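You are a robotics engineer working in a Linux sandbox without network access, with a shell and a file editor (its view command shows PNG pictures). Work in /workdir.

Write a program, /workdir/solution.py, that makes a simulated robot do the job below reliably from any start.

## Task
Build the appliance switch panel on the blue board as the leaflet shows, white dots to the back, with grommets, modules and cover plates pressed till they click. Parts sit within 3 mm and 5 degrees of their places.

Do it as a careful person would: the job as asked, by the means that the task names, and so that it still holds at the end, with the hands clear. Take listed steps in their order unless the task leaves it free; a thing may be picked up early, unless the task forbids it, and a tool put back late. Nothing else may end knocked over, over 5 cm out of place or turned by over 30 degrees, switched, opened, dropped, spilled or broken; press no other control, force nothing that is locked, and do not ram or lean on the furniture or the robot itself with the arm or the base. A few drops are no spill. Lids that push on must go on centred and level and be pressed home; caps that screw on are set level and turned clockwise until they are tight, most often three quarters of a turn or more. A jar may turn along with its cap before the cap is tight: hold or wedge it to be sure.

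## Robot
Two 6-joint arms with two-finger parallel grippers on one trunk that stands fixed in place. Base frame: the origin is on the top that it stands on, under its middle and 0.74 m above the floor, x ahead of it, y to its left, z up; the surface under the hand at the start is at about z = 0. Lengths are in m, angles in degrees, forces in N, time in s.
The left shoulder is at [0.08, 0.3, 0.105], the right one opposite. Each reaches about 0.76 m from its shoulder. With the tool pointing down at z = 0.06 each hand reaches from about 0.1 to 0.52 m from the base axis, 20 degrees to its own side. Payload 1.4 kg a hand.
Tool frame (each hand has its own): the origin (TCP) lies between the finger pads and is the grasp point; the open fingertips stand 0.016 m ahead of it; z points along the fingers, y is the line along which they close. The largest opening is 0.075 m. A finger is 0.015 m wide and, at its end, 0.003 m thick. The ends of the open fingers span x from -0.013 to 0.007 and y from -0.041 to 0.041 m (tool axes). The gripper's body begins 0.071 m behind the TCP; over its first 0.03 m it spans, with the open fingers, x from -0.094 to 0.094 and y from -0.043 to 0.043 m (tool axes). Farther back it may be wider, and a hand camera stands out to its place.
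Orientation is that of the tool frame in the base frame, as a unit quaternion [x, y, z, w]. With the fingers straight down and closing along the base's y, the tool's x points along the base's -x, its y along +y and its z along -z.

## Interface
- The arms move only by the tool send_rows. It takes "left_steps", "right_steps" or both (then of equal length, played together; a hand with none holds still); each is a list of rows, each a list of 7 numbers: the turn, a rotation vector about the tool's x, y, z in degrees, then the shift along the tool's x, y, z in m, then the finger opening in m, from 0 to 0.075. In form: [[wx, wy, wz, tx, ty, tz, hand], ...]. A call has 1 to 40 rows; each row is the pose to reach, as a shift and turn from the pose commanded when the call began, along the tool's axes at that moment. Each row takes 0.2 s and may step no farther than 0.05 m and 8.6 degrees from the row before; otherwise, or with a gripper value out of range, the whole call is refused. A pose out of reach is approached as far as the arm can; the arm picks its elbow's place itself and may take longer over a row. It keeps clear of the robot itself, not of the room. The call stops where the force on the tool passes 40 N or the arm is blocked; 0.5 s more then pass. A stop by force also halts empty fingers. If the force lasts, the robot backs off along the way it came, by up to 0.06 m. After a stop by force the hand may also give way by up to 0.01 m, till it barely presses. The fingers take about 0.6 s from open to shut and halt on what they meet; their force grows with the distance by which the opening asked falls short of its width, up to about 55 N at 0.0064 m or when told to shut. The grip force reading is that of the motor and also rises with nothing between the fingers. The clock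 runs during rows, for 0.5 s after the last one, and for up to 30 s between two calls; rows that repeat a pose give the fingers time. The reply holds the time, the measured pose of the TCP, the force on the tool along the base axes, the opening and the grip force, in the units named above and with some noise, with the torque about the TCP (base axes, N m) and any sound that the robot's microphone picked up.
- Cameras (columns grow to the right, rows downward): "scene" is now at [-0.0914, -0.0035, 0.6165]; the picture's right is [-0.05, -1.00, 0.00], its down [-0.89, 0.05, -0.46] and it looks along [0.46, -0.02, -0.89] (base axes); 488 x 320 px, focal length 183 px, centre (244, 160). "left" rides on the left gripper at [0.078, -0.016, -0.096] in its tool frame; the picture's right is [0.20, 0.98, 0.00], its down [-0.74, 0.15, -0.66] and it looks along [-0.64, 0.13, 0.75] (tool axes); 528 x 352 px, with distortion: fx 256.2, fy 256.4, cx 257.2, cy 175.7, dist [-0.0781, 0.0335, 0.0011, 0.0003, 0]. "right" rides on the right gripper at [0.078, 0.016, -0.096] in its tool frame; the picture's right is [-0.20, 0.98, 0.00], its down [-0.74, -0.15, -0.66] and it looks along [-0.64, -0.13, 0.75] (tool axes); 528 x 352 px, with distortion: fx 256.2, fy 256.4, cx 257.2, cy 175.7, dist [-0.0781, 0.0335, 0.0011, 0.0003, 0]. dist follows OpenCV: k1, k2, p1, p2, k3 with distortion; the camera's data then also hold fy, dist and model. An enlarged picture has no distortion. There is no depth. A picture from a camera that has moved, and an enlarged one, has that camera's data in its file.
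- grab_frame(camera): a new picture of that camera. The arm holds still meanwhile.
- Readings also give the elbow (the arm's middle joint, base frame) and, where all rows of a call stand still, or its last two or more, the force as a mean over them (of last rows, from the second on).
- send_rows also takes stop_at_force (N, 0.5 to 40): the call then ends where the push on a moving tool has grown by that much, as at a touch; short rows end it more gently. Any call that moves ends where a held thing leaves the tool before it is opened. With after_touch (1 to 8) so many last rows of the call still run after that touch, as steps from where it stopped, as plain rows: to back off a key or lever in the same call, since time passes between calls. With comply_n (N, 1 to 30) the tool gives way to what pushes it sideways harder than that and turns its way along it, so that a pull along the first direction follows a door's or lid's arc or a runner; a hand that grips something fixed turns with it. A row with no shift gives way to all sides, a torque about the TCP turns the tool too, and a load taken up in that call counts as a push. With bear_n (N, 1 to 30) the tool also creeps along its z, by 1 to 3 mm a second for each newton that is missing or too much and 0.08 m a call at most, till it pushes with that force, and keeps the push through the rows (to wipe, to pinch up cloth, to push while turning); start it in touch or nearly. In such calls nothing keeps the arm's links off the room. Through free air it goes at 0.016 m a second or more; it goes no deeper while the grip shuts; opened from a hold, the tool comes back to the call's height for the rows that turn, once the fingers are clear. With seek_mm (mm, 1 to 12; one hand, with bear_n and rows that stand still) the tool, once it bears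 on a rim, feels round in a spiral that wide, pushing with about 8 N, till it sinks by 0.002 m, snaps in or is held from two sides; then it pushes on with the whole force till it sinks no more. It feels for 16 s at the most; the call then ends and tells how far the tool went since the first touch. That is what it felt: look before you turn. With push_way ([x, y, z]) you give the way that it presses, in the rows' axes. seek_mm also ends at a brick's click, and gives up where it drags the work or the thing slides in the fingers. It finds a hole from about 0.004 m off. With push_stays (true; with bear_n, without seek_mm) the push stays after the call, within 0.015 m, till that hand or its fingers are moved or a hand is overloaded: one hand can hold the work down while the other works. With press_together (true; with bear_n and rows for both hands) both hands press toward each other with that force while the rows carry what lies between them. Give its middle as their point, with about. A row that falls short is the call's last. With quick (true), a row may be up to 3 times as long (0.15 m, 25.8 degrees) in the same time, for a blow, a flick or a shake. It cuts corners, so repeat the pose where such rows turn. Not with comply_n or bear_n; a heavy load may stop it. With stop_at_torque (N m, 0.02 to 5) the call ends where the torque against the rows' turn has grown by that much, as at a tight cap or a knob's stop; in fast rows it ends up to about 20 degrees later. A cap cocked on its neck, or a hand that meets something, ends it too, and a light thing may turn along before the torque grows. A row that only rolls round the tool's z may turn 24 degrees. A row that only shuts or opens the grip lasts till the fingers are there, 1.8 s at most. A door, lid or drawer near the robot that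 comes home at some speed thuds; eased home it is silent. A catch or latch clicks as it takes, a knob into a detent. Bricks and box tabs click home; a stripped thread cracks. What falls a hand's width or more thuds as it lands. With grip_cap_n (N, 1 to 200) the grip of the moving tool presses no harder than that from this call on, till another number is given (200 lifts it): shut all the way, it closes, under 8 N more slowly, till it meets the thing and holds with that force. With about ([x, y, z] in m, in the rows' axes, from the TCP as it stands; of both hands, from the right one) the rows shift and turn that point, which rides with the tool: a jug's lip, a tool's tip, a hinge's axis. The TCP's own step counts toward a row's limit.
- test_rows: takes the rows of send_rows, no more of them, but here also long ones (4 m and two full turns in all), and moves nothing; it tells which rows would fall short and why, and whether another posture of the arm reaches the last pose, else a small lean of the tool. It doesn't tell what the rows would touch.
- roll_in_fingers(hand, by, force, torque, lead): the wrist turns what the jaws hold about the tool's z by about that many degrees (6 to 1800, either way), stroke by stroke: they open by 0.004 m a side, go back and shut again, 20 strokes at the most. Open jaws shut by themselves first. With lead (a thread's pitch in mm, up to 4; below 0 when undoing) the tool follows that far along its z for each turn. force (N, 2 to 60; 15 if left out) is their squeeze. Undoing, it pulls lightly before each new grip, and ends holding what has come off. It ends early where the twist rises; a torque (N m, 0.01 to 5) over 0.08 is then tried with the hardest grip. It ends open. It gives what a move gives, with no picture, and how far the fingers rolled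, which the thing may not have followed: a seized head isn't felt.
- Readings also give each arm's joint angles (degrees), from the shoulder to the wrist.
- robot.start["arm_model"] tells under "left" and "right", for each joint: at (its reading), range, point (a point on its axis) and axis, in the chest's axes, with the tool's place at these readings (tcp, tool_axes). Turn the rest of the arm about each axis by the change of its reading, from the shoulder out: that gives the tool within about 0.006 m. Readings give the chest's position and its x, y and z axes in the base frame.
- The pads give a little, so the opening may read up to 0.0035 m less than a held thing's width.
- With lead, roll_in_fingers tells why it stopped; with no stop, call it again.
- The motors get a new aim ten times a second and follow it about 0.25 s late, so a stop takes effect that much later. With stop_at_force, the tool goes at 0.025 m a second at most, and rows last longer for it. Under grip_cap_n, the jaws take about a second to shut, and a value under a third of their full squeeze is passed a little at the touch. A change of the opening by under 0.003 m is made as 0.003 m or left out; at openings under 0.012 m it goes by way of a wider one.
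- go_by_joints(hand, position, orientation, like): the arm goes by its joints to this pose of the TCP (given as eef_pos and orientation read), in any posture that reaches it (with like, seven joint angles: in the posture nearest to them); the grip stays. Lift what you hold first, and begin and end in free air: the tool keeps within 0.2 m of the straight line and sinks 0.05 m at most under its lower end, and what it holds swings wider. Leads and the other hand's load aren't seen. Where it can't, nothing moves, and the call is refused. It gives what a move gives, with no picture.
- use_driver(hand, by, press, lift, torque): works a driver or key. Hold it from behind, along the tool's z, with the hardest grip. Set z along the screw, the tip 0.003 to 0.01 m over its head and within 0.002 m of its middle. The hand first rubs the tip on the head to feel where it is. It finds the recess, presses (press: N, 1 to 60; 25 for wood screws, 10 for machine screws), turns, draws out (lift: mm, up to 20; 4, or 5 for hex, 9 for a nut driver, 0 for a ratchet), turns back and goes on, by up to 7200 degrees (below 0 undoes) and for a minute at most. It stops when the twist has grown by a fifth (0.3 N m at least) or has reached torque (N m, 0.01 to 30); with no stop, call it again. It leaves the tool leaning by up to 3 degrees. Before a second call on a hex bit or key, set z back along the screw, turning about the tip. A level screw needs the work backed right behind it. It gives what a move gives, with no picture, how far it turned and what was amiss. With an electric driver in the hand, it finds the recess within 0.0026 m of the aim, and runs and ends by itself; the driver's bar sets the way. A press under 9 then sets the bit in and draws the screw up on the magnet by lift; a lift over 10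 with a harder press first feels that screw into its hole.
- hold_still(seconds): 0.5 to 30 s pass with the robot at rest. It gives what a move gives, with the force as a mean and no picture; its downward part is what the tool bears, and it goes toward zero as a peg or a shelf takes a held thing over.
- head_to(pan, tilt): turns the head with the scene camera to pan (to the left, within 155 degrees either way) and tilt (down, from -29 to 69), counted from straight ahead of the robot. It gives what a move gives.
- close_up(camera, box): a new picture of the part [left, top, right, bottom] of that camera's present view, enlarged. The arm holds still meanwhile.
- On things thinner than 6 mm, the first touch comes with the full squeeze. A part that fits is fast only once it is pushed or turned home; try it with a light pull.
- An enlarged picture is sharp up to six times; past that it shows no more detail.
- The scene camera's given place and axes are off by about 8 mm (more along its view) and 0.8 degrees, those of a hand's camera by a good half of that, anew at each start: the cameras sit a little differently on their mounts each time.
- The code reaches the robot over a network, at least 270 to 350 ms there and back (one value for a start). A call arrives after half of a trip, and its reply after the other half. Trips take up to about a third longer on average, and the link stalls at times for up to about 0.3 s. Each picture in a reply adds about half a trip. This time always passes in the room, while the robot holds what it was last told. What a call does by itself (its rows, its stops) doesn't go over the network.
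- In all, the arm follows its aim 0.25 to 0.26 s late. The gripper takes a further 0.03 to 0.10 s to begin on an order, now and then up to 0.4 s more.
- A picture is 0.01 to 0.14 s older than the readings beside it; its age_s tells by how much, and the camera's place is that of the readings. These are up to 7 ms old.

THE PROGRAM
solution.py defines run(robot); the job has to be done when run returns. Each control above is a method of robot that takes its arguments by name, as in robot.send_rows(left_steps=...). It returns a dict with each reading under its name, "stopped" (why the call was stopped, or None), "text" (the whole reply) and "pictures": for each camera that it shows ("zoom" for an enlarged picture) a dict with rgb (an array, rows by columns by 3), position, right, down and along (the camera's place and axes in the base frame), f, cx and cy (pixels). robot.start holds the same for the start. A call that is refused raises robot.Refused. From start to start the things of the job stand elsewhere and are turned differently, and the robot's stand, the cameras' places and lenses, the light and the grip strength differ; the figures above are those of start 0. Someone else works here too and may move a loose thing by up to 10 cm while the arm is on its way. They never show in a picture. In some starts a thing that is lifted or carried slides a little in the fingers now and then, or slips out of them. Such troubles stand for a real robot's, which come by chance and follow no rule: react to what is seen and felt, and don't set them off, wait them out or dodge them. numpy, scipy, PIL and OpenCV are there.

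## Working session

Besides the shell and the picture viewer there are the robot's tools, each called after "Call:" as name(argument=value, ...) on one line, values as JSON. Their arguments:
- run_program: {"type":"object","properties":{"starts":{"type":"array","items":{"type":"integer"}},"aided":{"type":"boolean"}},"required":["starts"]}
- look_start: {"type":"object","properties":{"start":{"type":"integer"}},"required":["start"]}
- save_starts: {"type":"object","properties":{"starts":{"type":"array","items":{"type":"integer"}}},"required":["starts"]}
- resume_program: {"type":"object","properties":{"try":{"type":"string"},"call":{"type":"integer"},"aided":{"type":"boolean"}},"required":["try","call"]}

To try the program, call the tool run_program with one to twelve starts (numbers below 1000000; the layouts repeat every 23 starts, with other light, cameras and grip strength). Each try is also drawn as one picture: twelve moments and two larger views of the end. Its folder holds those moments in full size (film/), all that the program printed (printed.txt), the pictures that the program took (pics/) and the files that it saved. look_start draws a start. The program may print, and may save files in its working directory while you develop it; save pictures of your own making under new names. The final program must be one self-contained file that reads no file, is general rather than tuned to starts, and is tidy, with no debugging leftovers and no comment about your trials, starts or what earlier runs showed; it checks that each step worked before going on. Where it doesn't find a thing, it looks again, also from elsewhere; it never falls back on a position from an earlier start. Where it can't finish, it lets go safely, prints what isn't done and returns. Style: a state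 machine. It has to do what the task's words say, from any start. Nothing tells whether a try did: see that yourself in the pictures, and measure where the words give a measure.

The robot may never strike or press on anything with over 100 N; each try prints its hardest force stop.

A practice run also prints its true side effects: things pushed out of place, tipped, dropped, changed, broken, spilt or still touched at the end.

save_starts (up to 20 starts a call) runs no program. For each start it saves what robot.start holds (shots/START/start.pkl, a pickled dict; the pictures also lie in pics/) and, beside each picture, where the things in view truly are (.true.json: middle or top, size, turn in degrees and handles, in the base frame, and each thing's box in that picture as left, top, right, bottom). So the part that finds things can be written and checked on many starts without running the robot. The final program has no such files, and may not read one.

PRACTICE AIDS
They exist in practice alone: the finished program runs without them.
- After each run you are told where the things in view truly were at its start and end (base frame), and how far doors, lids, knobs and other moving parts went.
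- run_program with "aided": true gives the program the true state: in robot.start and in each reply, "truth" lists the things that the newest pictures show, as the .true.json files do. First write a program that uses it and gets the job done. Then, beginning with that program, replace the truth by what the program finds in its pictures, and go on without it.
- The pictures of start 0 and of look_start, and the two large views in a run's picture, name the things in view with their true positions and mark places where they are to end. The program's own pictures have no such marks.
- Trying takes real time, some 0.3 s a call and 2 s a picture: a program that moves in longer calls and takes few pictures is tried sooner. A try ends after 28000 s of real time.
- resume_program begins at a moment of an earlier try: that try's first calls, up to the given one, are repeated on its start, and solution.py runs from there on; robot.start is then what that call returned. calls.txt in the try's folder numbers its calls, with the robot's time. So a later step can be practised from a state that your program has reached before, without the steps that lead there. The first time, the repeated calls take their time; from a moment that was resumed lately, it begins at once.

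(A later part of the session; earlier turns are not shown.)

```bash
cd /workdir && ls -la . dev runs | head -100 && cat dev/vis0.py
```

```text
.:
total 36
drwxr-xr-x  7 agent agent 4096 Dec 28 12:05 .
drwxr-xr-x 22 root  root  4096 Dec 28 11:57 ..
drwxr-xr-x  3 agent agent 4096 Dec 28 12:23 dev
-rw-r--r--  1 agent agent  530 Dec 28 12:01 mont.py
drwxr-xr-x  2 agent agent 4096 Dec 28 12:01 pics
drwxr-xr-x 15 agent agent 4096 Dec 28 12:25 runs
drwxr-xr-x 22 agent agent 4096 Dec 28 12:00 shots
-rw-r--r--  1 agent agent  876 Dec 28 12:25 solution.py
drwxr-xr-x  3 agent agent 4096 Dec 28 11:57 start0

dev:
total 438332
drwxr-xr-x 3 agent agent      4096 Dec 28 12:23 .
drwxr-xr-x 7 agent agent      4096 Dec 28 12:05 ..
drwxr-xr-x 2 agent agent      4096 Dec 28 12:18 __pycache__
-rw-r--r-- 1 agent agent      3790 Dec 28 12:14 ba.py
-rw-r--r-- 1 agent agent       870 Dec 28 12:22 ba2.py
-rw-r--r-- 1 agent agent      1328 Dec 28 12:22 ba3.py
-rw-r--r-- 1 agent agent 112189993 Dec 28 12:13 cal1.pkl
-rw-r--r-- 1 agent agent      1656 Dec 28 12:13 cal1.py
-rw-r--r-- 1 agent agent 112191754 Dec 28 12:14 cal2.pkl
-rw-r--r-- 1 agent agent 112191930 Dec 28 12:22 cal3.pkl
-rw-r--r-- 1 agent agent 112191917 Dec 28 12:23 cal4.pkl
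-rw-r--r-- 1 agent agent      1357 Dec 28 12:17 kin0.py
-rw-r--r-- 1 agent agent       540 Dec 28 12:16 lg.py
-rw-r--r-- 1 agent agent      3471 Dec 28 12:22 mod0.py
-rw-r--r-- 1 agent agent      3135 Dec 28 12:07 mot0.py
-rw-r--r-- 1 agent agent      3387 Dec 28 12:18 mot1.py
-rw-r--r-- 1 agent agent       552 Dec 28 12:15 show.py
-rw-r--r-- 1 agent agent      6728 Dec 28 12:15 vis0.py

runs:
total 60
drwxr-xr-x 15 agent agent 4096 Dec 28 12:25 .
drwxr-xr-x  7 agent agent 4096 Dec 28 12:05 ..
drwxr-xr-x  3 agent agent 4096 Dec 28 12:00 002_start1
drwxr-xr-x  4 agent agent 4096 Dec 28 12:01 003_start0
drwxr-xr-x  4 agent agent 4096 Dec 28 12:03 004_start19
drwxr-xr-x  4 agent agent 4096 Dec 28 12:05 005_start0
drwxr-xr-x  4 agent agent 4096 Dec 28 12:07 006_start0
drwxr-xr-x  4 agent agent 4096 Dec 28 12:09 007_start0
drwxr-xr-x  4 agent agent 4096 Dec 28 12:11 008_start0
drwxr-xr-x  4 agent agent 4096 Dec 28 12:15 009_start0
drwxr-xr-x  4 agent agent 4096 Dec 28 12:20 010_start0
drwxr-xr-x  4 agent agent 4096 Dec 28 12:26 011_start1
drwxr-xr-x  4 agent agent 4096 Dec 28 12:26 011_start13
drwxr-xr-x  4 agent agent 4096 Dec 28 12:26 011_start4
drwxr-xr-x  4 agent agent 4096 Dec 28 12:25 011_start9
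import numpy as np, cv2
from scipy.spatial.transform import Rotation as Rot
def frame(R=None,p=(0,0,0)):
    T=np.eye(4); T[:3,3]=p
    if R is not None: T[:3,:3]=R
    return T
def flat(x,y,yaw,z=0): return frame(Rot.from_euler('z',yaw,degrees=True).as_matrix(),(x,y,z))
def twist(v): return frame(Rot.from_rotvec(v[:3]).as_matrix(),v[3:])
inv=np.linalg.inv
def tr(T,P): return P@T[:3,:3].T+T[:3,3]
class Shape:
    def __init__(s): s.E=[];s.S=[];s.tag=[]
    def line(s,a,b,tag=''): s.E.append([a,b]);s.tag.append(tag);return s
    def rect(s,w,l,z,x=0,y=0,tag=''):
        c=[(x+i*w/2,y+j*l/2,z) for i,j in((-1,-1),(1,-1),(1,1),(-1,1))]
        for i in range(4): s.line(c[i-1],c[i],tag)
        return s
    def posts(s,w,l,z0,z1,x=0,y=0,tag=''):
        for i in(-1,1):
            for j in(-1,1): s.line((x+i*w/2,y+j*l/2,z0),(x+i*w/2,y+j*l/2,z1),tag)
        return s
    def ring(s,d,z,x=0,y=0,tag='',n=32):
        a=np.arange(n)*2*np.pi/n; r=d/2*(1+(np.pi/n)**2/3)
        c=np.c_[x+r*np.cos(a),y+r*np.sin(a),z+0*a]
        for i in range(n): s.line(c[i-1],c[i],tag)
        return s
    def solid(s,w,l,z0,z1,x=0,y=0):
        s.S.append((np.r_[np.eye(3),-np.eye(3)],np.array([x+w/2,y+l/2,z1,w/2-x,l/2-y,-z0])));return s
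    def cyl(s,d,z0,z1,x=0,y=0,n=24):
        a=np.arange(n)*2*np.pi/n
        A=np.r_[np.c_[np.cos(a),np.sin(a),0*a],[[0,0,1],[0,0,-1]]]
        s.S.append((A,np.r_[d/2*.99+A[:n,:2]@[x,y],z1,-z0]));return s
    def block(s,w,l,z0,z1,x=0,y=0,tag=''):
        return s.rect(w,l,z0,x,y,tag+'b').rect(w,l,z1,x,y,tag+'t').posts(w,l,z0,z1,x,y,tag+'p').solid(w,l,z0,z1,x,y)
    def walls(s,w,l,wi,li,z0,z1,x=0,y=0):
        for i in(-1,1):
            s.solid((w-wi)/2,l,z0,z1,x+i*(w+wi)/4,y); s.solid(w,(l-li)/2,z0,z1,x,y+i*(l+li)/4)
        return s
    def done(s):
        s.E=np.array(s.E,float)*1e-3; s.S=[(A,b*1e-3) for A,b in s.S]; s.tag=np.array(s.tag); return s
def hidden(P,eye,solids):
    h=np.zeros(len(P),bool); D=eye-P
    for A,b in solids:
        num=b-1.2e-4-P@A.T; den=D@A.T
        with np.errstate(all='ignore'): t=num/den
        lo=np.where(den<0,t,0).max(1); hi=np.where(den>0,t,1).min(1)
        h|=(np.maximum(lo,0)<np.minimum(hi,1))
    return h
class View:
    def __init__(s,p):
        s.rgb=p['rgb']; s.f=p['f']; s.c=np.array([p['cx'],p['cy']])-0.5
        U,_,V=np.linalg.svd(np.c_[p['right'],p['down'],p['along']]); s.T=frame(U@V,p['position'])
        s.img=cv2.GaussianBlur(np.sqrt(s.rgb.astype(np.float32)+8)*16,(0,0),0.7)
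        s.size=np.array(s.rgb.shape[1::-1])
    def px(s,Pc): return s.c+s.f*Pc[...,:2]/np.maximum(Pc[...,2:],1e-3)
    def sample(s,M,shape,gap=5):
        a,b=tr(M,shape.E[:,0]),tr(M,shape.E[:,1])
        L=np.linalg.norm(s.px(a)-s.px(b),axis=1)
        n=np.clip(np.round(L/gap),1,150).astype(int)*(np.minimum(a[:,2],b[:,2])>0.02)
        e=np.repeat(np.arange(len(n)),n); t=(np.arange(len(e))-np.repeat(np.cumsum(n)-n,n)+.5)/n[e]
        u=s.px(a[e]+(b-a)[e]*t[:,None]); ok=((u>3)&(u<s.size-4)).all(1)
        return e[ok],t[ok]
    def normals(s,M,shape,e,t):
        a,b=tr(M,shape.E[e,0]),tr(M,shape.E[e,1]); P=a+(b-a)*t[:,None]
        u=s.px(P); d=s.px(P+(b-a)*1e-3)-u; d/=np.linalg.norm(d,axis=1,keepdims=True)+1e-12
        return P,u,np.c_[-d[:,1],d[:,0]]
    def edges(s,u,n,reach):
        k=np.arange(-reach-1,reach+1.1,0.5); tan=n[:,::-1]*[1,-1]
        pr=0
        for o in(-1.5,0,1.5):
            g=((u+o*tan)[:,None]+k[None,:,None]*n[:,None]).astype(np.float32)
            pr=pr+cv2.remap(s.img,g[...,0],g[...,1],cv2.INTER_CUBIC,borderMode=cv2.BORDER_REPLICATE)/3
        g=np.sqrt(((pr[:,2:]-pr[:,:-2])**2).mean(2))
        l,m,r=g[:,:-2],g[:,1:-1],g[:,2:]
        peak=(m>l)&(m>=r)
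        off=k[2:-2]+0.25*(l-r)/np.minimum(l+r-2*m,-1e-6)*peak
        st=m*peak; i=np.argsort(-st,1)[:,:5]
        return np.take_along_axis(off,i,1),np.take_along_axis(st,i,1)
    def grad(s,blur):
        gx=cv2.Sobel(s.img,cv2.CV_32F,1,0)/8; gy=cv2.Sobel(s.img,cv2.CV_32F,0,1)/8
        out=[]
        for a in np.arange(8)*np.pi/8:
            al=np.sqrt(((gx*np.cos(a)+gy*np.sin(a))**2).mean(2)); ac=np.sqrt(((gy*np.cos(a)-gx*np.sin(a))**2).mean(2))
            g=np.maximum(al-1.2*ac,0).astype(np.float32); g=g/(g+4)
            out.append(cv2.GaussianBlur(g,(0,0),blur))
        return np.array(out)
def score_map(G,u,n,R):
    Gp=np.pad(G,((0,0),(R,R),(R,R))); S=np.zeros((2*R+1,2*R+1),np.float32)
    b=np.round(np.arctan2(n[:,1],n[:,0])/(np.pi/8)).astype(int)%8
    for (x,y),k in zip(np.round(u).astype(int),b): S+=Gp[k,y:y+2*R+1,x:x+2*R+1]
    return S/max(len(u),1)
def visible(view,Tc,items,i,gap=5):
    shape,T=items[i]; M=inv(Tc)@T
    e,t=view.sample(M,shape,gap)
    P=tr(T,shape.E[e,0]+(shape.E[e,1]-shape.E[e,0])*t[:,None]); h=np.zeros(len(e),bool)
    if len(e):
        for sh,To in items:
            Ti=inv(To); h|=hidden(tr(Ti,P),tr(Ti,Tc[:3,3]),sh.S)
    return e[~h],t[~h]
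def overlay(view,Tc,items,k=2,gap=3):
    im=cv2.resize(view.rgb,None,fx=k,fy=k,interpolation=cv2.INTER_CUBIC)
    for i,(sh,T) in enumerate(items):
        if not len(sh.E): continue
        e,t=visible(view,Tc,items,i,gap)
        _,u,_=view.normals(inv(Tc)@T,sh,e,t)
        for x,y in np.round((u+.5)*k-.5).astype(int): im[y,x]=(255,0,255); im[y,x+1]=(0,255,0)
    return im
def fit(view,items,i,sched,prior=(0.05,0.02)):
    """items are in the camera frame"""
    items=list(items); shape,M=items[i]; M0=M.copy(); I=np.eye(4)
    pw=np.r_[[1/prior[0]]*3,[1/prior[1]]*3]
    for sig in sched:
        items[i]=(shape,M); e,t=visible(view,I,items,i,5)
        P,u,n=view.normals(M,shape,e,t); s=max(sig*1e-3*view.f/P[:,2].mean(),0.5)
        off,st=view.edges(u,n,int(3*s+2))
        a=np.c_[n*view.f/P[:,2:],-(n*P[:,:2]).sum(1)*view.f/P[:,2]**2]@M[:3,:3]
        J=np.c_[np.cross(tr(inv(M),P),a),a]; E=inv(M)@M0; x0=np.r_[Rot.from_matrix(E[:3,:3]).as_rotvec(),E[:3,3]]; x=np.zeros(6)
        for it in range(5):
            r=off-(J@x)[:,None]; w=st/(st+4)*np.exp(-.5*(r/s)**2); w/=w.sum(1,keepdims=True)+0.15
            W=w.sum(1)/max(s,1)**2/4; y=(w*off).sum(1)/(w.sum(1)+1e-9)
            x=np.linalg.solve(J.T@(J*W[:,None])+np.diag(pw**2),J.T@(W*y)+pw**2*x0)
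        M=M@twist(x)
    return M,w.sum(1).mean()
def search(view,items,i,yaws,R):
    items=list(items); shape,M0=items[i]; G=view.grad(1.5); best=(0,M0)
    for yaw in yaws:
        M=M0@flat(0,0,yaw); items[i]=(shape,M); e,t=visible(view,np.eye(4),items,i,4)
        P,u,n=view.normals(M,shape,e,t); S=score_map(G,u,n,R); j=np.unravel_index(S.argmax(),S.shape)
        if S.max()>best[0]:
            c=P.mean(0); ray=np.r_[(view.px(c)+[j[1]-R,j[0]-R]-view.c)/view.f,1]; up=M[:3,2]
            best=(S.max(),frame(None,ray*(up@c)/(up@ray)-c)@M)
    return best[1]
```

```bash
cd /workdir && cat dev/mod0.py dev/kin0.py dev/mot0.py dev/mot1.py solution.py dev/show.py dev/lg.py
```

```text
from vis0 import *
D0=dict(bt=16,bw=140,bl=50,bh=56,wall=2,by0=-30,by1=40,floor=18,hole=18,pinx=63,lugw=10,lugl=12,lugz=55,pin=4,
 lx=0,ly=-90,lw=70,ll=24,tw=26,tl=16,ty=85,tp=28,
 yw=140,yl=50,yh=8,ww=24,wl=36,pitch=28,sq=6,sqx=63,
 mbw=23,mbl=35,mbh=22,mfw=27,mfl=42,mfh=25,mhw=24,mhl=36,mhh=33,mrw=20,mrl=32,mrh=37,dot=7,doty=9,fh=35,fcw=14,fcl=24,fcz=18,
 cw=19,cl=29,ch=22,cz=12,cbw=13,cbl=23,gd=27,gh=15,gz=6,gs=18,gi=11,
 kw=152,kl=59,kh=16,kww=112,kwl=38,kt=3)
D0.update(mc=2.2,cc=2,gc=2,fhw=24,fhl=36,bhw=24,bhl=36,bhh=35,mbw=24,mbl=34.6,mbh=20,mfh=23,mhh=31,mrh=36.5,fcw=15.2,fcl=26,cw=18.6,cl=28.6,cbw=14.5,cbl=24.5,gd=26.6,gs=18.5,gi=10,
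 bt=18,bw=141,bl=53.4,bh=54,wall=2,by0=-36,by1=42,floor=20,hole=20,lx=0,ly=-94,lw=66,ll=21,tw=26.5,tl=15,ty=97,ww=25.4,wl=36.4,kww=114,kwl=40)
D0.update(lugx=63,lugw=9,lugl=12,lugz=54,pin=2.2,pinz=66,pinx=63.5)
class O:
    def __init__(s,d): s.__dict__.update(d)
def models(D):
    d=O(D); M={}
    s=Shape().block(200,220,0,d.bt,tag='pl')
    for y in(d.by0,d.by1):
        wi,li=d.bw-2*d.wall,d.bl-2*d.wall
        s.rect(d.bw,d.bl,d.bh,y=y,tag='rimo').rect(wi,li,d.bh,y=y,tag='rimi').rect(d.bw,d.bl,d.bt,y=y,tag='foot').posts(d.bw,d.bl,d.bt,d.bh,y=y,tag='post')
        s.walls(d.bw,d.bl,wi,li,d.bt,d.bh,y=y).ring(d.hole,d.floor,y=y,tag='hole')
        for i in(-1,1): s.rect(d.lugw,d.lugl,d.lugz,i*d.lugx,y,tag='lug').ring(d.pin,d.pinz,i*d.pinx,y,tag='pin',n=8).solid(4,4,54,64,i*d.pinx,y)
    s.rect(d.lw,d.ll,d.bt,d.lx,d.ly,tag='front')
    for i in range(4): s.rect(d.tw,d.tl,d.bt,(i-1.5)*d.tp,d.ty,tag='tags')
    M['board']=s
    s=Shape().rect(d.yw,d.yl,0,tag='b').rect(d.yw,d.yl,d.yh,tag='t').posts(d.yw,d.yl,0,d.yh,tag='p').walls(d.yw,d.yl,3*d.pitch+d.ww,d.wl,0,d.yh)
    for i in range(4): s.rect(d.ww,d.wl,d.yh,(i-1.5)*d.pitch,tag='wt').rect(d.ww,d.wl,0,(i-1.5)*d.pitch,tag='wb')
    for i in range(3): s.solid(d.pitch-d.ww,d.wl+1,0,d.yh,(i-1)*d.pitch)
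    for i in(-1,1): s.rect(d.sq,d.sq,d.yh,i*d.sqx,tag='sq')
    M['yoke']=s
    def base(): return Shape().block(d.mbw,d.mbl,d.mc,d.mbh,tag='body').block(d.mfw,d.mfl,d.mbh,d.mfh,tag='fl')
    M['switch']=base().block(d.mhw,d.mhl,d.mfh,d.mhh,tag='head').block(d.mrw,d.mrl,d.mhh,d.mrh,tag='rock').ring(d.dot,d.mrh,y=d.doty,tag='dot',n=16)
    M['fuse']=base().block(d.fhw,d.fhl,d.mfh,d.fh,tag='head').rect(d.fcw,d.fcl,d.fh,tag='cav')
    M['blank']=base().block(d.bhw,d.bhl,d.mfh,d.bhh,tag='head')
    M['carrier']=Shape().block(d.cbw,d.cbl,d.cc,d.cz,tag='body').block(d.cw,d.cl,d.cz,d.ch,tag='cap')
    M['grommet']=Shape().ring(d.gd,d.gh,tag='top').ring(d.gd,d.gz,tag='low').ring(d.gs,d.gc,tag='foot').ring(d.gi,d.gh,tag='in').cyl(d.gd,d.gz,d.gh).cyl(d.gs,0,d.gz)
    M['cover']=Shape().rect(d.kw,d.kl,0,tag='b').rect(d.kw,d.kl,d.kh,tag='t').posts(d.kw,d.kl,0,d.kh,tag='p').rect(d.kww,d.kwl,d.kh,tag='wt').rect(d.kww,d.kwl,d.kh-d.kt,tag='wb').walls(d.kw,d.kl,d.kww,d.kwl,d.kh-d.kt,d.kh).walls(d.kw,d.kl,d.kw-4,d.kl-4,0,d.kh)
    return {k:v.done() for k,v in M.items()}
def kind(n):
    for k in('board','yoke','switch','carrier','fuse','blank','grommet','cover'):
        if k in n: return k
def hand_solid(op):
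    from scipy.spatial import ConvexHull
    s=Shape()
    for sg in(-1,1):
        P=np.array([(x,sg*(op*500+y),z) for z,xs,ys in((19,(-9,9),(-2,5)),(-60,(-70,11),(-2,28))) for x in xs for y in ys])
        q=ConvexHull(P).equations; s.S.append((q[:,:3],-q[:,3]))
    s.solid(70,110,-110,-68)
    s.done(); s.E=np.zeros((0,2,3)); return s
import numpy as np, cv2
from vis0 import frame, inv, Rot
def rod(v): return cv2.Rodrigues(np.asarray(v,float))[0]
def rotvec(R): return Rot.from_matrix(R[:3,:3]).as_rotvec()
class Chain:
    J=[0,1,3,4,5,6]
    def __init__(s,start,side):
        m=start['arm_model'][side]; c=np.array(start['chest position'])
        s.at=np.radians(m['at'])[s.J]; s.lim=np.radians(m['range'])[s.J]
        s.axis=np.array(m['axis'])[s.J]; s.axis/=np.linalg.norm(s.axis,axis=1,keepdims=True)
        s.point=np.array(m['point'])[s.J]+c
        s.home=frame(Rot.from_matrix(np.array(m['tool_axes']).T).as_matrix(),m['tcp']+c)
    def links(s,q):
        T=np.eye(4); out=[]
        for a,p,d in zip(s.axis,s.point,q-s.at):
            R=rod(a*d); T=T@frame(R,p-R@p); out.append(T)
        return np.array(out)
    def fk(s,q): return s.links(q)[-1]@s.home
    def jac(s,q):
        L=s.links(q); T=L[-1]@s.home
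        a=np.einsum('nij,nj->ni',L[:,:3,:3],s.axis); p=np.einsum('nij,nj->ni',L[:,:3,:3],s.point)+L[:,:3,3]
        return T,np.r_[a.T,np.cross(a,T[:3,3]-p).T]
    def ik(s,G,q):
        q=q.copy()
        for _ in range(30):
            T,J=s.jac(q); e=np.r_[rotvec(G[:3,:3]@T[:3,:3].T),G[:3,3]-T[:3,3]]
            if np.abs(e).max()<2e-6: return q
            d=np.linalg.solve(J.T@J+1e-6*np.eye(6),J.T@e); q+=d*min(1,0.4/np.abs(d).max())
        return None
import numpy as np, pickle
from scipy.spatial.transform import Rotation as Rot
def wrap(a): return (a+180)%360-180
def down(yaw,tilt=(0,0,0)):
    c,s=np.cos(np.radians(yaw)),np.sin(np.radians(yaw))
    return Rot.from_rotvec(np.radians(tilt)).as_matrix()@np.array([[c,s,0],[s,-c,0],[0,0,-1.]])
LOG=[]
class Arm:
    def __init__(s,robot,side):
        s.robot=robot;s.side=side;s.r=robot.start
        s.base=np.array([0.06,0.3 if side=='left' else -0.3,0])
        s.pc,s.Rc=s.p.copy(),s.R.copy()
        s.open=s.r[side+'_opening']
    p=property(lambda s:np.array(s.r[s.side+'_eef_pos']))
    R=property(lambda s:Rot.from_quat(s.r[s.side+'_orientation']).as_matrix())
    q=property(lambda s:np.array(s.r[s.side+'_joint angles']))
    def cyl(s,p,R):
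        d=p-s.base;th=np.degrees(np.arctan2(d[1],d[0]))
        Rl=Rot.from_euler('z',-th,degrees=True).as_matrix()@R
        z=Rl[:,2];ax=np.cross([0,0,-1],z);n=np.linalg.norm(ax)
        t=ax/(n+1e-12)*np.arctan2(n,-z[2])
        R0=Rot.from_rotvec(-t).as_matrix()@Rl
        return np.array([np.hypot(d[0],d[1]),th,p[2],wrap(np.degrees(np.arctan2(R0[1,0],R0[0,0]))-180),*np.degrees(t[:2])])
    def uncyl(s,c):
        Rz=Rot.from_euler('z',c[1],degrees=True).as_matrix()
        return s.base+Rz@[c[0],0,c[2]],Rz@down(c[3]+180,(c[4],c[5],0))
    def send(s,poses,opening=None,**k):
        if opening is not None: s.open=opening
        for i in range(0,len(poses),40):
            rows=[[*map(float,np.degrees(Rot.from_matrix(s.Rc.T@R).as_rotvec())),*map(float,s.Rc.T@(p-s.pc)),float(s.open)] for p,R in poses[i:i+40]]
            s.r=s.robot.send_rows(**{s.side+'_steps':rows},**k)
            s.pc,s.Rc=poses[i:i+40][-1]
            LOG.append(('move',s.side,s.pc,s.Rc,k,{a:b for a,b in s.r.items() if a!='pictures'}))
            if s.r['stopped']:
                print('STOP',s.r['stopped'])
                s.pc,s.Rc=s.p.copy(),s.R.copy();break
        return s.r
    def cmd(s,p,R,opening=None,step=0.035,hold=0,**k):
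        a,b=s.cyl(s.pc,s.Rc),s.cyl(np.array(p),R)
        n=1
        while True:
            P=[s.uncyl(a+(b-a)*i/n) for i in range(n+1)]
            if all(np.linalg.norm(P[i+1][0]-P[i][0])<=step and Rot.from_matrix(P[i][1].T@P[i+1][1]).magnitude()<np.radians(8) for i in range(n)):break
            n+=1
        return s.send(P[1:]+[P[-1]]*hold,opening,**k)
    def go(s,p,R,opening=None,it=1,**k):
        for i in range(it):
            s.cmd(s.pc+np.array(p)-s.p,R@s.R.T@s.Rc if i or np.linalg.norm(p-s.p)<0.03 and Rot.from_matrix(R@s.R.T).magnitude()<0.2 else R,opening,**k)
    def pic(s,box=None,cam=None,tag=''):
        cam=cam or s.side
        r=s.robot.grab_frame(camera=cam) if box is None else s.robot.close_up(camera=cam,box=[int(b) for b in box])
        p=r['pictures'][cam if box is None else 'zoom']
        LOG.append(('pic',cam,tag,p,{a:b for a,b in s.r.items() if a!='pictures'},r.get('truth')))
        return p
def proj(p,X):
    d=np.array(X)-p['position']
    z=d@p['along']
    return p['cx']+p['f']*(d@p['right'])/z,p['cy']+p['f']*(d@p['down'])/z
def save(robot):
    pickle.dump((robot.start,LOG),open('log.pkl','wb'))
import numpy as np, pickle
from kin0 import *
from mot0 import down, proj, wrap
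LOG=[]
def gap(A,B): return np.linalg.norm(A[:3,3]-B[:3,3]),np.degrees(np.linalg.norm(rotvec(A[:3,:3].T@B[:3,:3])))
def pose(p,yaw,pitch=0): return frame(down(yaw)@rod([0,np.radians(pitch),0]),p)
def up(T,h): return frame(None,(0,0,h))@T
class Arm:
    def __init__(s,robot,side):
        s.robot=robot;s.side=side;s.r=robot.start;s.C=Chain(robot.start,side)
        s.aim=s.T; s.open=s.r[side+'_opening']
    T=property(lambda s:frame(Rot.from_quat(s.r[s.side+'_orientation']).as_matrix(),s.r[s.side+'_eef_pos']))
    p=property(lambda s:s.T[:3,3])
    q=property(lambda s:np.radians(s.r[s.side+'_joint angles'])[s.C.J])
    def solve(s,G,margin=3):
        d=G[:3,3]-s.C.point[0]; q=s.C.at.copy(); sg=s.C.axis[0,2]
        th=np.arctan2(d[1],d[0]); q[0]=th*sg; q[1:4]=np.radians([15,90,75])
        q[5]=np.radians(wrap(np.degrees(th-np.arctan2(G[1,0],G[0,0]))+180))*sg
        q=s.C.ik(G,q)
        if q is not None and (q>s.C.lim[:,0]+np.radians(margin)).all() and (q<s.C.lim[:,1]-np.radians(margin)).all(): return q
    def lean(s,G):
        d=G[:3,3]-s.C.point[0]; ax=np.cross(d*[1,1,0],[0,0,1]); ax/=np.linalg.norm(ax)
        for b in range(0,46,2):
            H=frame(rod(ax*np.radians(b))@G[:3,:3],G[:3,3])
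            if s.solve(H) is not None: return H
        raise Exception('unreachable %s'%G)
    def send(s,poses,opening=None,**k):
        if opening is not None: s.open=opening
        for i in range(0,len(poses),40):
            P=poses[i:i+40]; A=inv(s.aim)
            rows=[[*map(float,np.degrees(rotvec(A@T))),*map(float,(A@T)[:3,3]),float(s.open)] for T in P]
            s.r=s.robot.send_rows(**{s.side+'_steps':rows},**k); s.aim=P[-1]
            LOG.append(('move',s.side,s.aim[:3,3],s.aim[:3,:3],k,{a:b for a,b in s.r.items() if a!='pictures'}))
            extra=[x for x in s.r['text'].split('\n') if not x.startswith(('left_','right_','chest','head','clock','left joints','right joints'))]
            if extra: print('  >>',extra)
            if s.r['stopped'] or 'out of reach' in s.r['text']: s.aim=s.T; break
        return s.r
    def line(s,G,opening=None,step=0.03,hold=0,**k):
        d,a=gap(s.aim,G); n=int(max(d/step,a/7.5))+1; w=rotvec(s.aim[:3,:3].T@G[:3,:3])
        P=[frame(s.aim[:3,:3]@rod(w*i/n),s.aim[:3,3]+(G[:3,3]-s.aim[:3,3])*i/n) for i in range(1,n+1)]
        return s.send(P+[P[-1]]*hold,opening,**k)
    def swing(s,G,opening=None):
        G=s.lean(G); a,b=s.C.ik(s.aim,s.q),s.solve(G); n=1
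        while True:
            P=[s.C.fk(a+(b-a)*i/n) for i in range(n+1)]
            if all(gap(x,y)[0]<0.04 and gap(x,y)[1]<8 for x,y in zip(P,P[1:])): break
            n+=1
        return s.send(P[1:],opening)
    def go(s,G,it=1,**k):
        for i in range(it):
            T=s.T; s.line(frame(G[:3,:3]@T[:3,:3].T@s.aim[:3,:3],s.aim[:3,3]+G[:3,3]-T[:3,3]),**k)
    def grip(s,o,n=4,**k): return s.send([s.aim]*n,o,**k)
    def pic(s,box=None,cam=None,tag=''):
        cam=cam or s.side
        r=s.robot.grab_frame(camera=cam) if box is None else s.robot.close_up(camera=cam,box=[int(b) for b in box])
        p=r['pictures'][cam if box is None else 'zoom']
        LOG.append(('pic',cam,tag,p,{a:b for a,b in s.r.items() if a!='pictures'},r.get('truth')))
        return p
def save(robot):
    pickle.dump((robot.start,LOG),open('log.pkl','wb'))
import sys; sys.path.insert(0,'/workdir/dev')
from mot1 import *
def run(robot):
    A=Arm(robot,'right'); rng=np.random.default_rng(1)
    try:
        A.line(A.lean(up(A.T,0.03)))
        A.swing(pose([0.17,-0.08,0.13],243))
        for o in (0.075,0.04,0.012):
            A.grip(o); A.pic([140,100,380,260],tag='finger')
        A.grip(0.075)
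        n=0
        while n<26:
            r,th,z,j,al=rng.uniform(.14,.44),rng.uniform(-25,60),rng.uniform(.11,.15),rng.uniform(-100,100),rng.uniform(0,16)
            G=A.lean(pose([.06+r*np.cos(np.radians(th)),-.3+r*np.sin(np.radians(th)),z],th+180-j,-al))
            if r<.2 and abs(j)<60: continue
            A.swing(G); n+=1
            A.pic([0,0,528,352],tag='cal_full')
            if n%3==0:
                A.line(A.aim@frame(None,(0.004,0.004,-0.004)));A.pic([0,0,528,352],tag='cal_full')
    finally: save(robot)
import sys,pickle,glob,numpy as np
from PIL import Image
d=sys.argv[1] if sys.argv[1]!='last' else sorted(glob.glob('/workdir/runs/*'))[-1]
st,LOG=pickle.load(open(d+'/log.pkl','rb'))
tags=sys.argv[4:]; cols=int(sys.argv[2]); k=float(sys.argv[3])
ims=[Image.fromarray(l[3]['rgb']).resize((int(528*k),int(352*k)),Image.LANCZOS) for l in LOG if l[0]=='pic' and l[2] in tags]
w,h=ims[0].size; M=Image.new('RGB',(w*cols,h*((len(ims)+cols-1)//cols)))
for i,m in enumerate(ims): M.paste(m,(i%cols*w,i//cols*h))
M.save('/workdir/pics/m.png'); print(len(ims))
import sys,pickle,glob,numpy as np
np.set_printoptions(precision=4,suppress=True,linewidth=200)
d=sys.argv[1] if sys.argv[1]!='last' else sorted(glob.glob('/workdir/runs/*'))[-1]
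st,LOG=pickle.load(open(d+'/log.pkl','rb'))
a,b=(int(sys.argv[2]),int(sys.argv[3])) if len(sys.argv)>2 else (0,None)
for i,l in list(enumerate(LOG))[a:b]:
    if l[0]=='move':
        r=l[5];s=l[1]; print(i,s[0],l[2],np.array(r[s+'_eef_pos']),r[s+'_joint angles'],r[s+'_opening'],r[s+'_contact_force'],r['stopped'] or '')
    else: print(i,l[1],l[2],l[3]['f'])
```

View /workdir/start0/pics/000_scene.png

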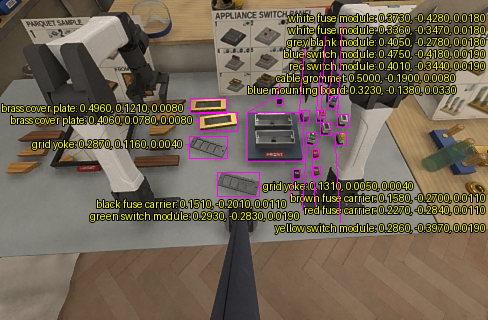

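```bash
cd /workdir && cat dev/ba.py dev/ba3.py; ls runs/004_start19/pics runs/003_start0/pics | head -60; python3 dev/show.py runs/011_start1 4 0.75 finger cal_full
```

```text
import sys,pickle,json; sys.path.insert(0,'/workdir/dev')
from mod0 import *
from PIL import Image
def ba(objs,groups,D,free,sched,models=models,prior=2.0,skip=(),verbose=True):
    keys=list(free); nD=len(keys); nO=len(objs); N=nD+3*nO+6*len(groups)
    Dp=dict(D); T0=[T.copy() for k,T in objs]
    for sig_mm,usefull,dimsfree in sched:
        M=models(D); dM=[models({**D,k:D[k]+1}) for k in keys]
        obs=[]
        for gi,g in enumerate(groups):
            items=[(M[k],T) for k,T in objs]+[(hand_solid(g.get('op',.075)),g['T']@g['hand'])]
            for v in g['views'][(0 if usefull or len(g['views'])==1 else 1):]:
                for oi,(k,T) in enumerate(objs):
                    if np.linalg.norm(T[:3,3]-g['T'][:3,3])>0.36: continue
                    e,t=visible(v,g['T'],items,oi,6)
                    ok=np.array([(k,x) not in skip for x in M[k].tag[e]],bool); e,t=e[ok],t[ok]
                    if len(e)<10: continue
                    P,u,n=v.normals(inv(g['T'])@T,M[k],e,t); s=max(sig_mm*1e-3*v.f/P[:,2].mean(),0.5)
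                    off,st=v.edges(u,n,int(3*s+2))
                    dP=np.array([(m[k].E[e,0]+(m[k].E[e,1]-m[k].E[e,0])*t[:,None])-(M[k].E[e,0]+(M[k].E[e,1]-M[k].E[e,0])*t[:,None]) for m in dM]) if nD else np.zeros((0,len(e),3))
                    Mo=inv(g['T'])@T
                    a=np.c_[n*v.f/P[:,2:],-(n*P[:,:2]).sum(1)*v.f/P[:,2]**2]
                    J=np.zeros((len(e),N)); ao=a@Mo[:3,:3]; Po=tr(inv(Mo),P)
                    if dimsfree: J[:,:nD]=(dP*ao).sum(2).T
                    J[:,nD+3*oi:nD+3*oi+3]=np.c_[ao[:,:2],np.cross(Po,ao)[:,2]]
                    J[:,nD+3*nO+6*gi:][:,:6]=-np.c_[np.cross(P,a),a]
                    obs.append((J,off,st,np.full(len(e),s),np.array([k+':'+x for x in M[k].tag[e]]),P[:,2]/v.f*1e3))
        J,off,st,s,tag,mm=[np.concatenate(x) for x in zip(*obs)]
        pw=np.r_[np.full(nD,1/prior),np.tile([1/4e-4,1/4e-4,1/np.radians(.4)],nO),np.tile([10,10,10,50,50,50],len(groups))]
        x0=np.r_[[Dp[k]-D[k] for k in keys],np.concatenate([np.r_[(inv(T)@t0)[:2,3],(inv(T)@t0)[1,0]] for (k,T),t0 in zip(objs,T0)]),np.zeros(6*len(groups))]
        x=np.zeros(N)
        for it in range(6):
            r=off-(J@x)[:,None]; w=st/(st+4)*np.exp(-.5*(r/s[:,None])**2); w/=w.sum(1,keepdims=True)+0.15
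            W=w.sum(1)/np.maximum(s,1)**2/4; y=(w*off).sum(1)/(w.sum(1)+1e-9)
            H=J.T@(J*W[:,None])+np.diag(pw**2); x=np.linalg.solve(H,J.T@(W*y)+pw**2*x0)
        for i,k in enumerate(keys): D[k]+=x[i]*dimsfree
        for oi in range(nO): d=x[nD+3*oi:][:3]; objs[oi]=(objs[oi][0],objs[oi][1]@twist([0,0,d[2],d[0],d[1],0]))
        for gi,g in enumerate(groups): g['T']=g['T']@twist(x[nD+3*nO+6*gi:][:6])
        res=y-J@x
        if verbose: print(sig_mm,len(y),round(w.sum(1).mean(),3),round(np.sqrt((w.sum(1)*res**2).sum()/w.sum()),3))
    sd=np.sqrt(np.diag(np.linalg.inv(H)))
    print(' '.join(f'{k}={D[k]:.2f}({sd[i]:.2f})' for i,k in enumerate(keys)))
    ws=w.sum(1); sb=(w*st).sum(1)/(ws+1e-9)
    print(' '.join(f'{t}:{ws[tag==t].mean():.2f}/{np.median(sb[tag==t]):.0f}' for t in np.unique(tag)))
    return D
if __name__=='__main__':
    objs,groups=pickle.load(open('/workdir/dev/cal1.pkl','rb'))
    D=dict(D0); D.update(ty=98,by0=-33,by1=42,kww=108)
    free=[k for k in D if k not in('yw','yl','yh','kw','kl','kh','pinx','lugw','lugl','lugz','pin','fcz')]
    D=ba(objs,groups,D,free,[(3,1,0),(2,1,0),(2,1,0),(1.5,1,1),(1.2,1,1),(1,1,1),(.8,0,1),(.6,0,1),(.5,0,1),(.4,0,1),(.3,0,1)])
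    pickle.dump((objs,groups,D),open('/workdir/dev/cal2.pkl','wb'))
    for g in groups:
        E=inv(g['views'][0].T)@g['T']; print(np.round(np.degrees(Rot.from_matrix(g['T'][:3,:3]@g['views'][0].T[:3,:3].T).as_rotvec()),2),np.round((g['T'][:3,3]-g['views'][0].T[:3,3])*1e3,1))
from ba import *
objs,groups,D1=pickle.load(open('/workdir/dev/cal3.pkl','rb'))
th=json.load(open('/workdir/shots/0/pics/000_scene.true.json'))['things']
th.append(dict(name='white fuse module',centre=[0.327,-0.492,0],yaw=-93))
objs=[(kind(t['name']),flat(*t['centre'][:2],t['yaw'])) for t in th]
D=dict(D0); D.update({k:v for k,v in D1.items() if not k.startswith(('lug','pin'))}); D.update(by0=-38,by1=42,bl=54,bw=140,wall=2.5,bt=18,lw=68,ll=21,ly=-94,lx=0,cw=18.6,cl=28.6,gd=26.6,gi=10,tw=26.5)
free=[k for k in D if k not in('yw','yl','yh','kw','kl','kh','fcz','fh','ch','gh')]
D=ba(objs,groups,D,free,[(3,1,0),(2,1,0),(1.5,1,0),(1.2,0,0),(.8,0,0),(.6,0,0),(.4,0,0),(.4,0,1),(.3,0,1),(.3,0,1),(.25,0,1),(.25,0,1),(.2,0,1),(.2,0,1)],prior=1,verbose=False)
pickle.dump((objs,groups,D),open('/workdir/dev/cal4.pkl','wb'))
M=models(D)
for g in groups:
    print(np.round(np.degrees(Rot.from_matrix(g['T'][:3,:3]@g['views'][0].T[:3,:3].T).as_rotvec()),2),np.round((g['T'][:3,3]-g['views'][0].T[:3,3])*1e3,1))
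print([np.round((T[:2,3]-t['centre'][:2])*1e3,1).tolist() for (k,T),t in zip(objs,th)])
ims=[overlay(groups[a]['views'][b],groups[a]['T'],[(M[k],T) for k,T in objs]+[(hand_solid(.075),groups[a]['T']@groups[a]['hand'])],k=2,gap=3) for a,b in((0,2),(7,3))]
Image.fromarray(np.hstack(ims[0:2])).save('/workdir/pics/m.png')
runs/003_start0/pics:
000_left.json
000_left.png
000_right.json
000_right.png
000_scene.json
000_scene.png
002_scene.json
002_scene.png
003_zoom.json
003_zoom.png
004_zoom.json
004_zoom.png
005_zoom.json
005_zoom.png
006_zoom.json
006_zoom.png
007_zoom.json
007_zoom.png
008_zoom.json
008_zoom.png
009_zoom.json
009_zoom.png
010_zoom.json
010_zoom.png

runs/004_start19/pics:
000_left.json
000_left.png
000_right.json
000_right.png
000_scene.json
000_scene.png
002_scene.json
002_scene.png
003_zoom.json
003_zoom.png
004_zoom.json
004_zoom.png
005_zoom.json
005_zoom.png
006_zoom.json
006_zoom.png
007_zoom.json
007_zoom.png
008_zoom.json
008_zoom.png
009_zoom.json
009_zoom.png
010_zoom.json
010_zoom.png
011_zoom.json
011_zoom.png
37
```

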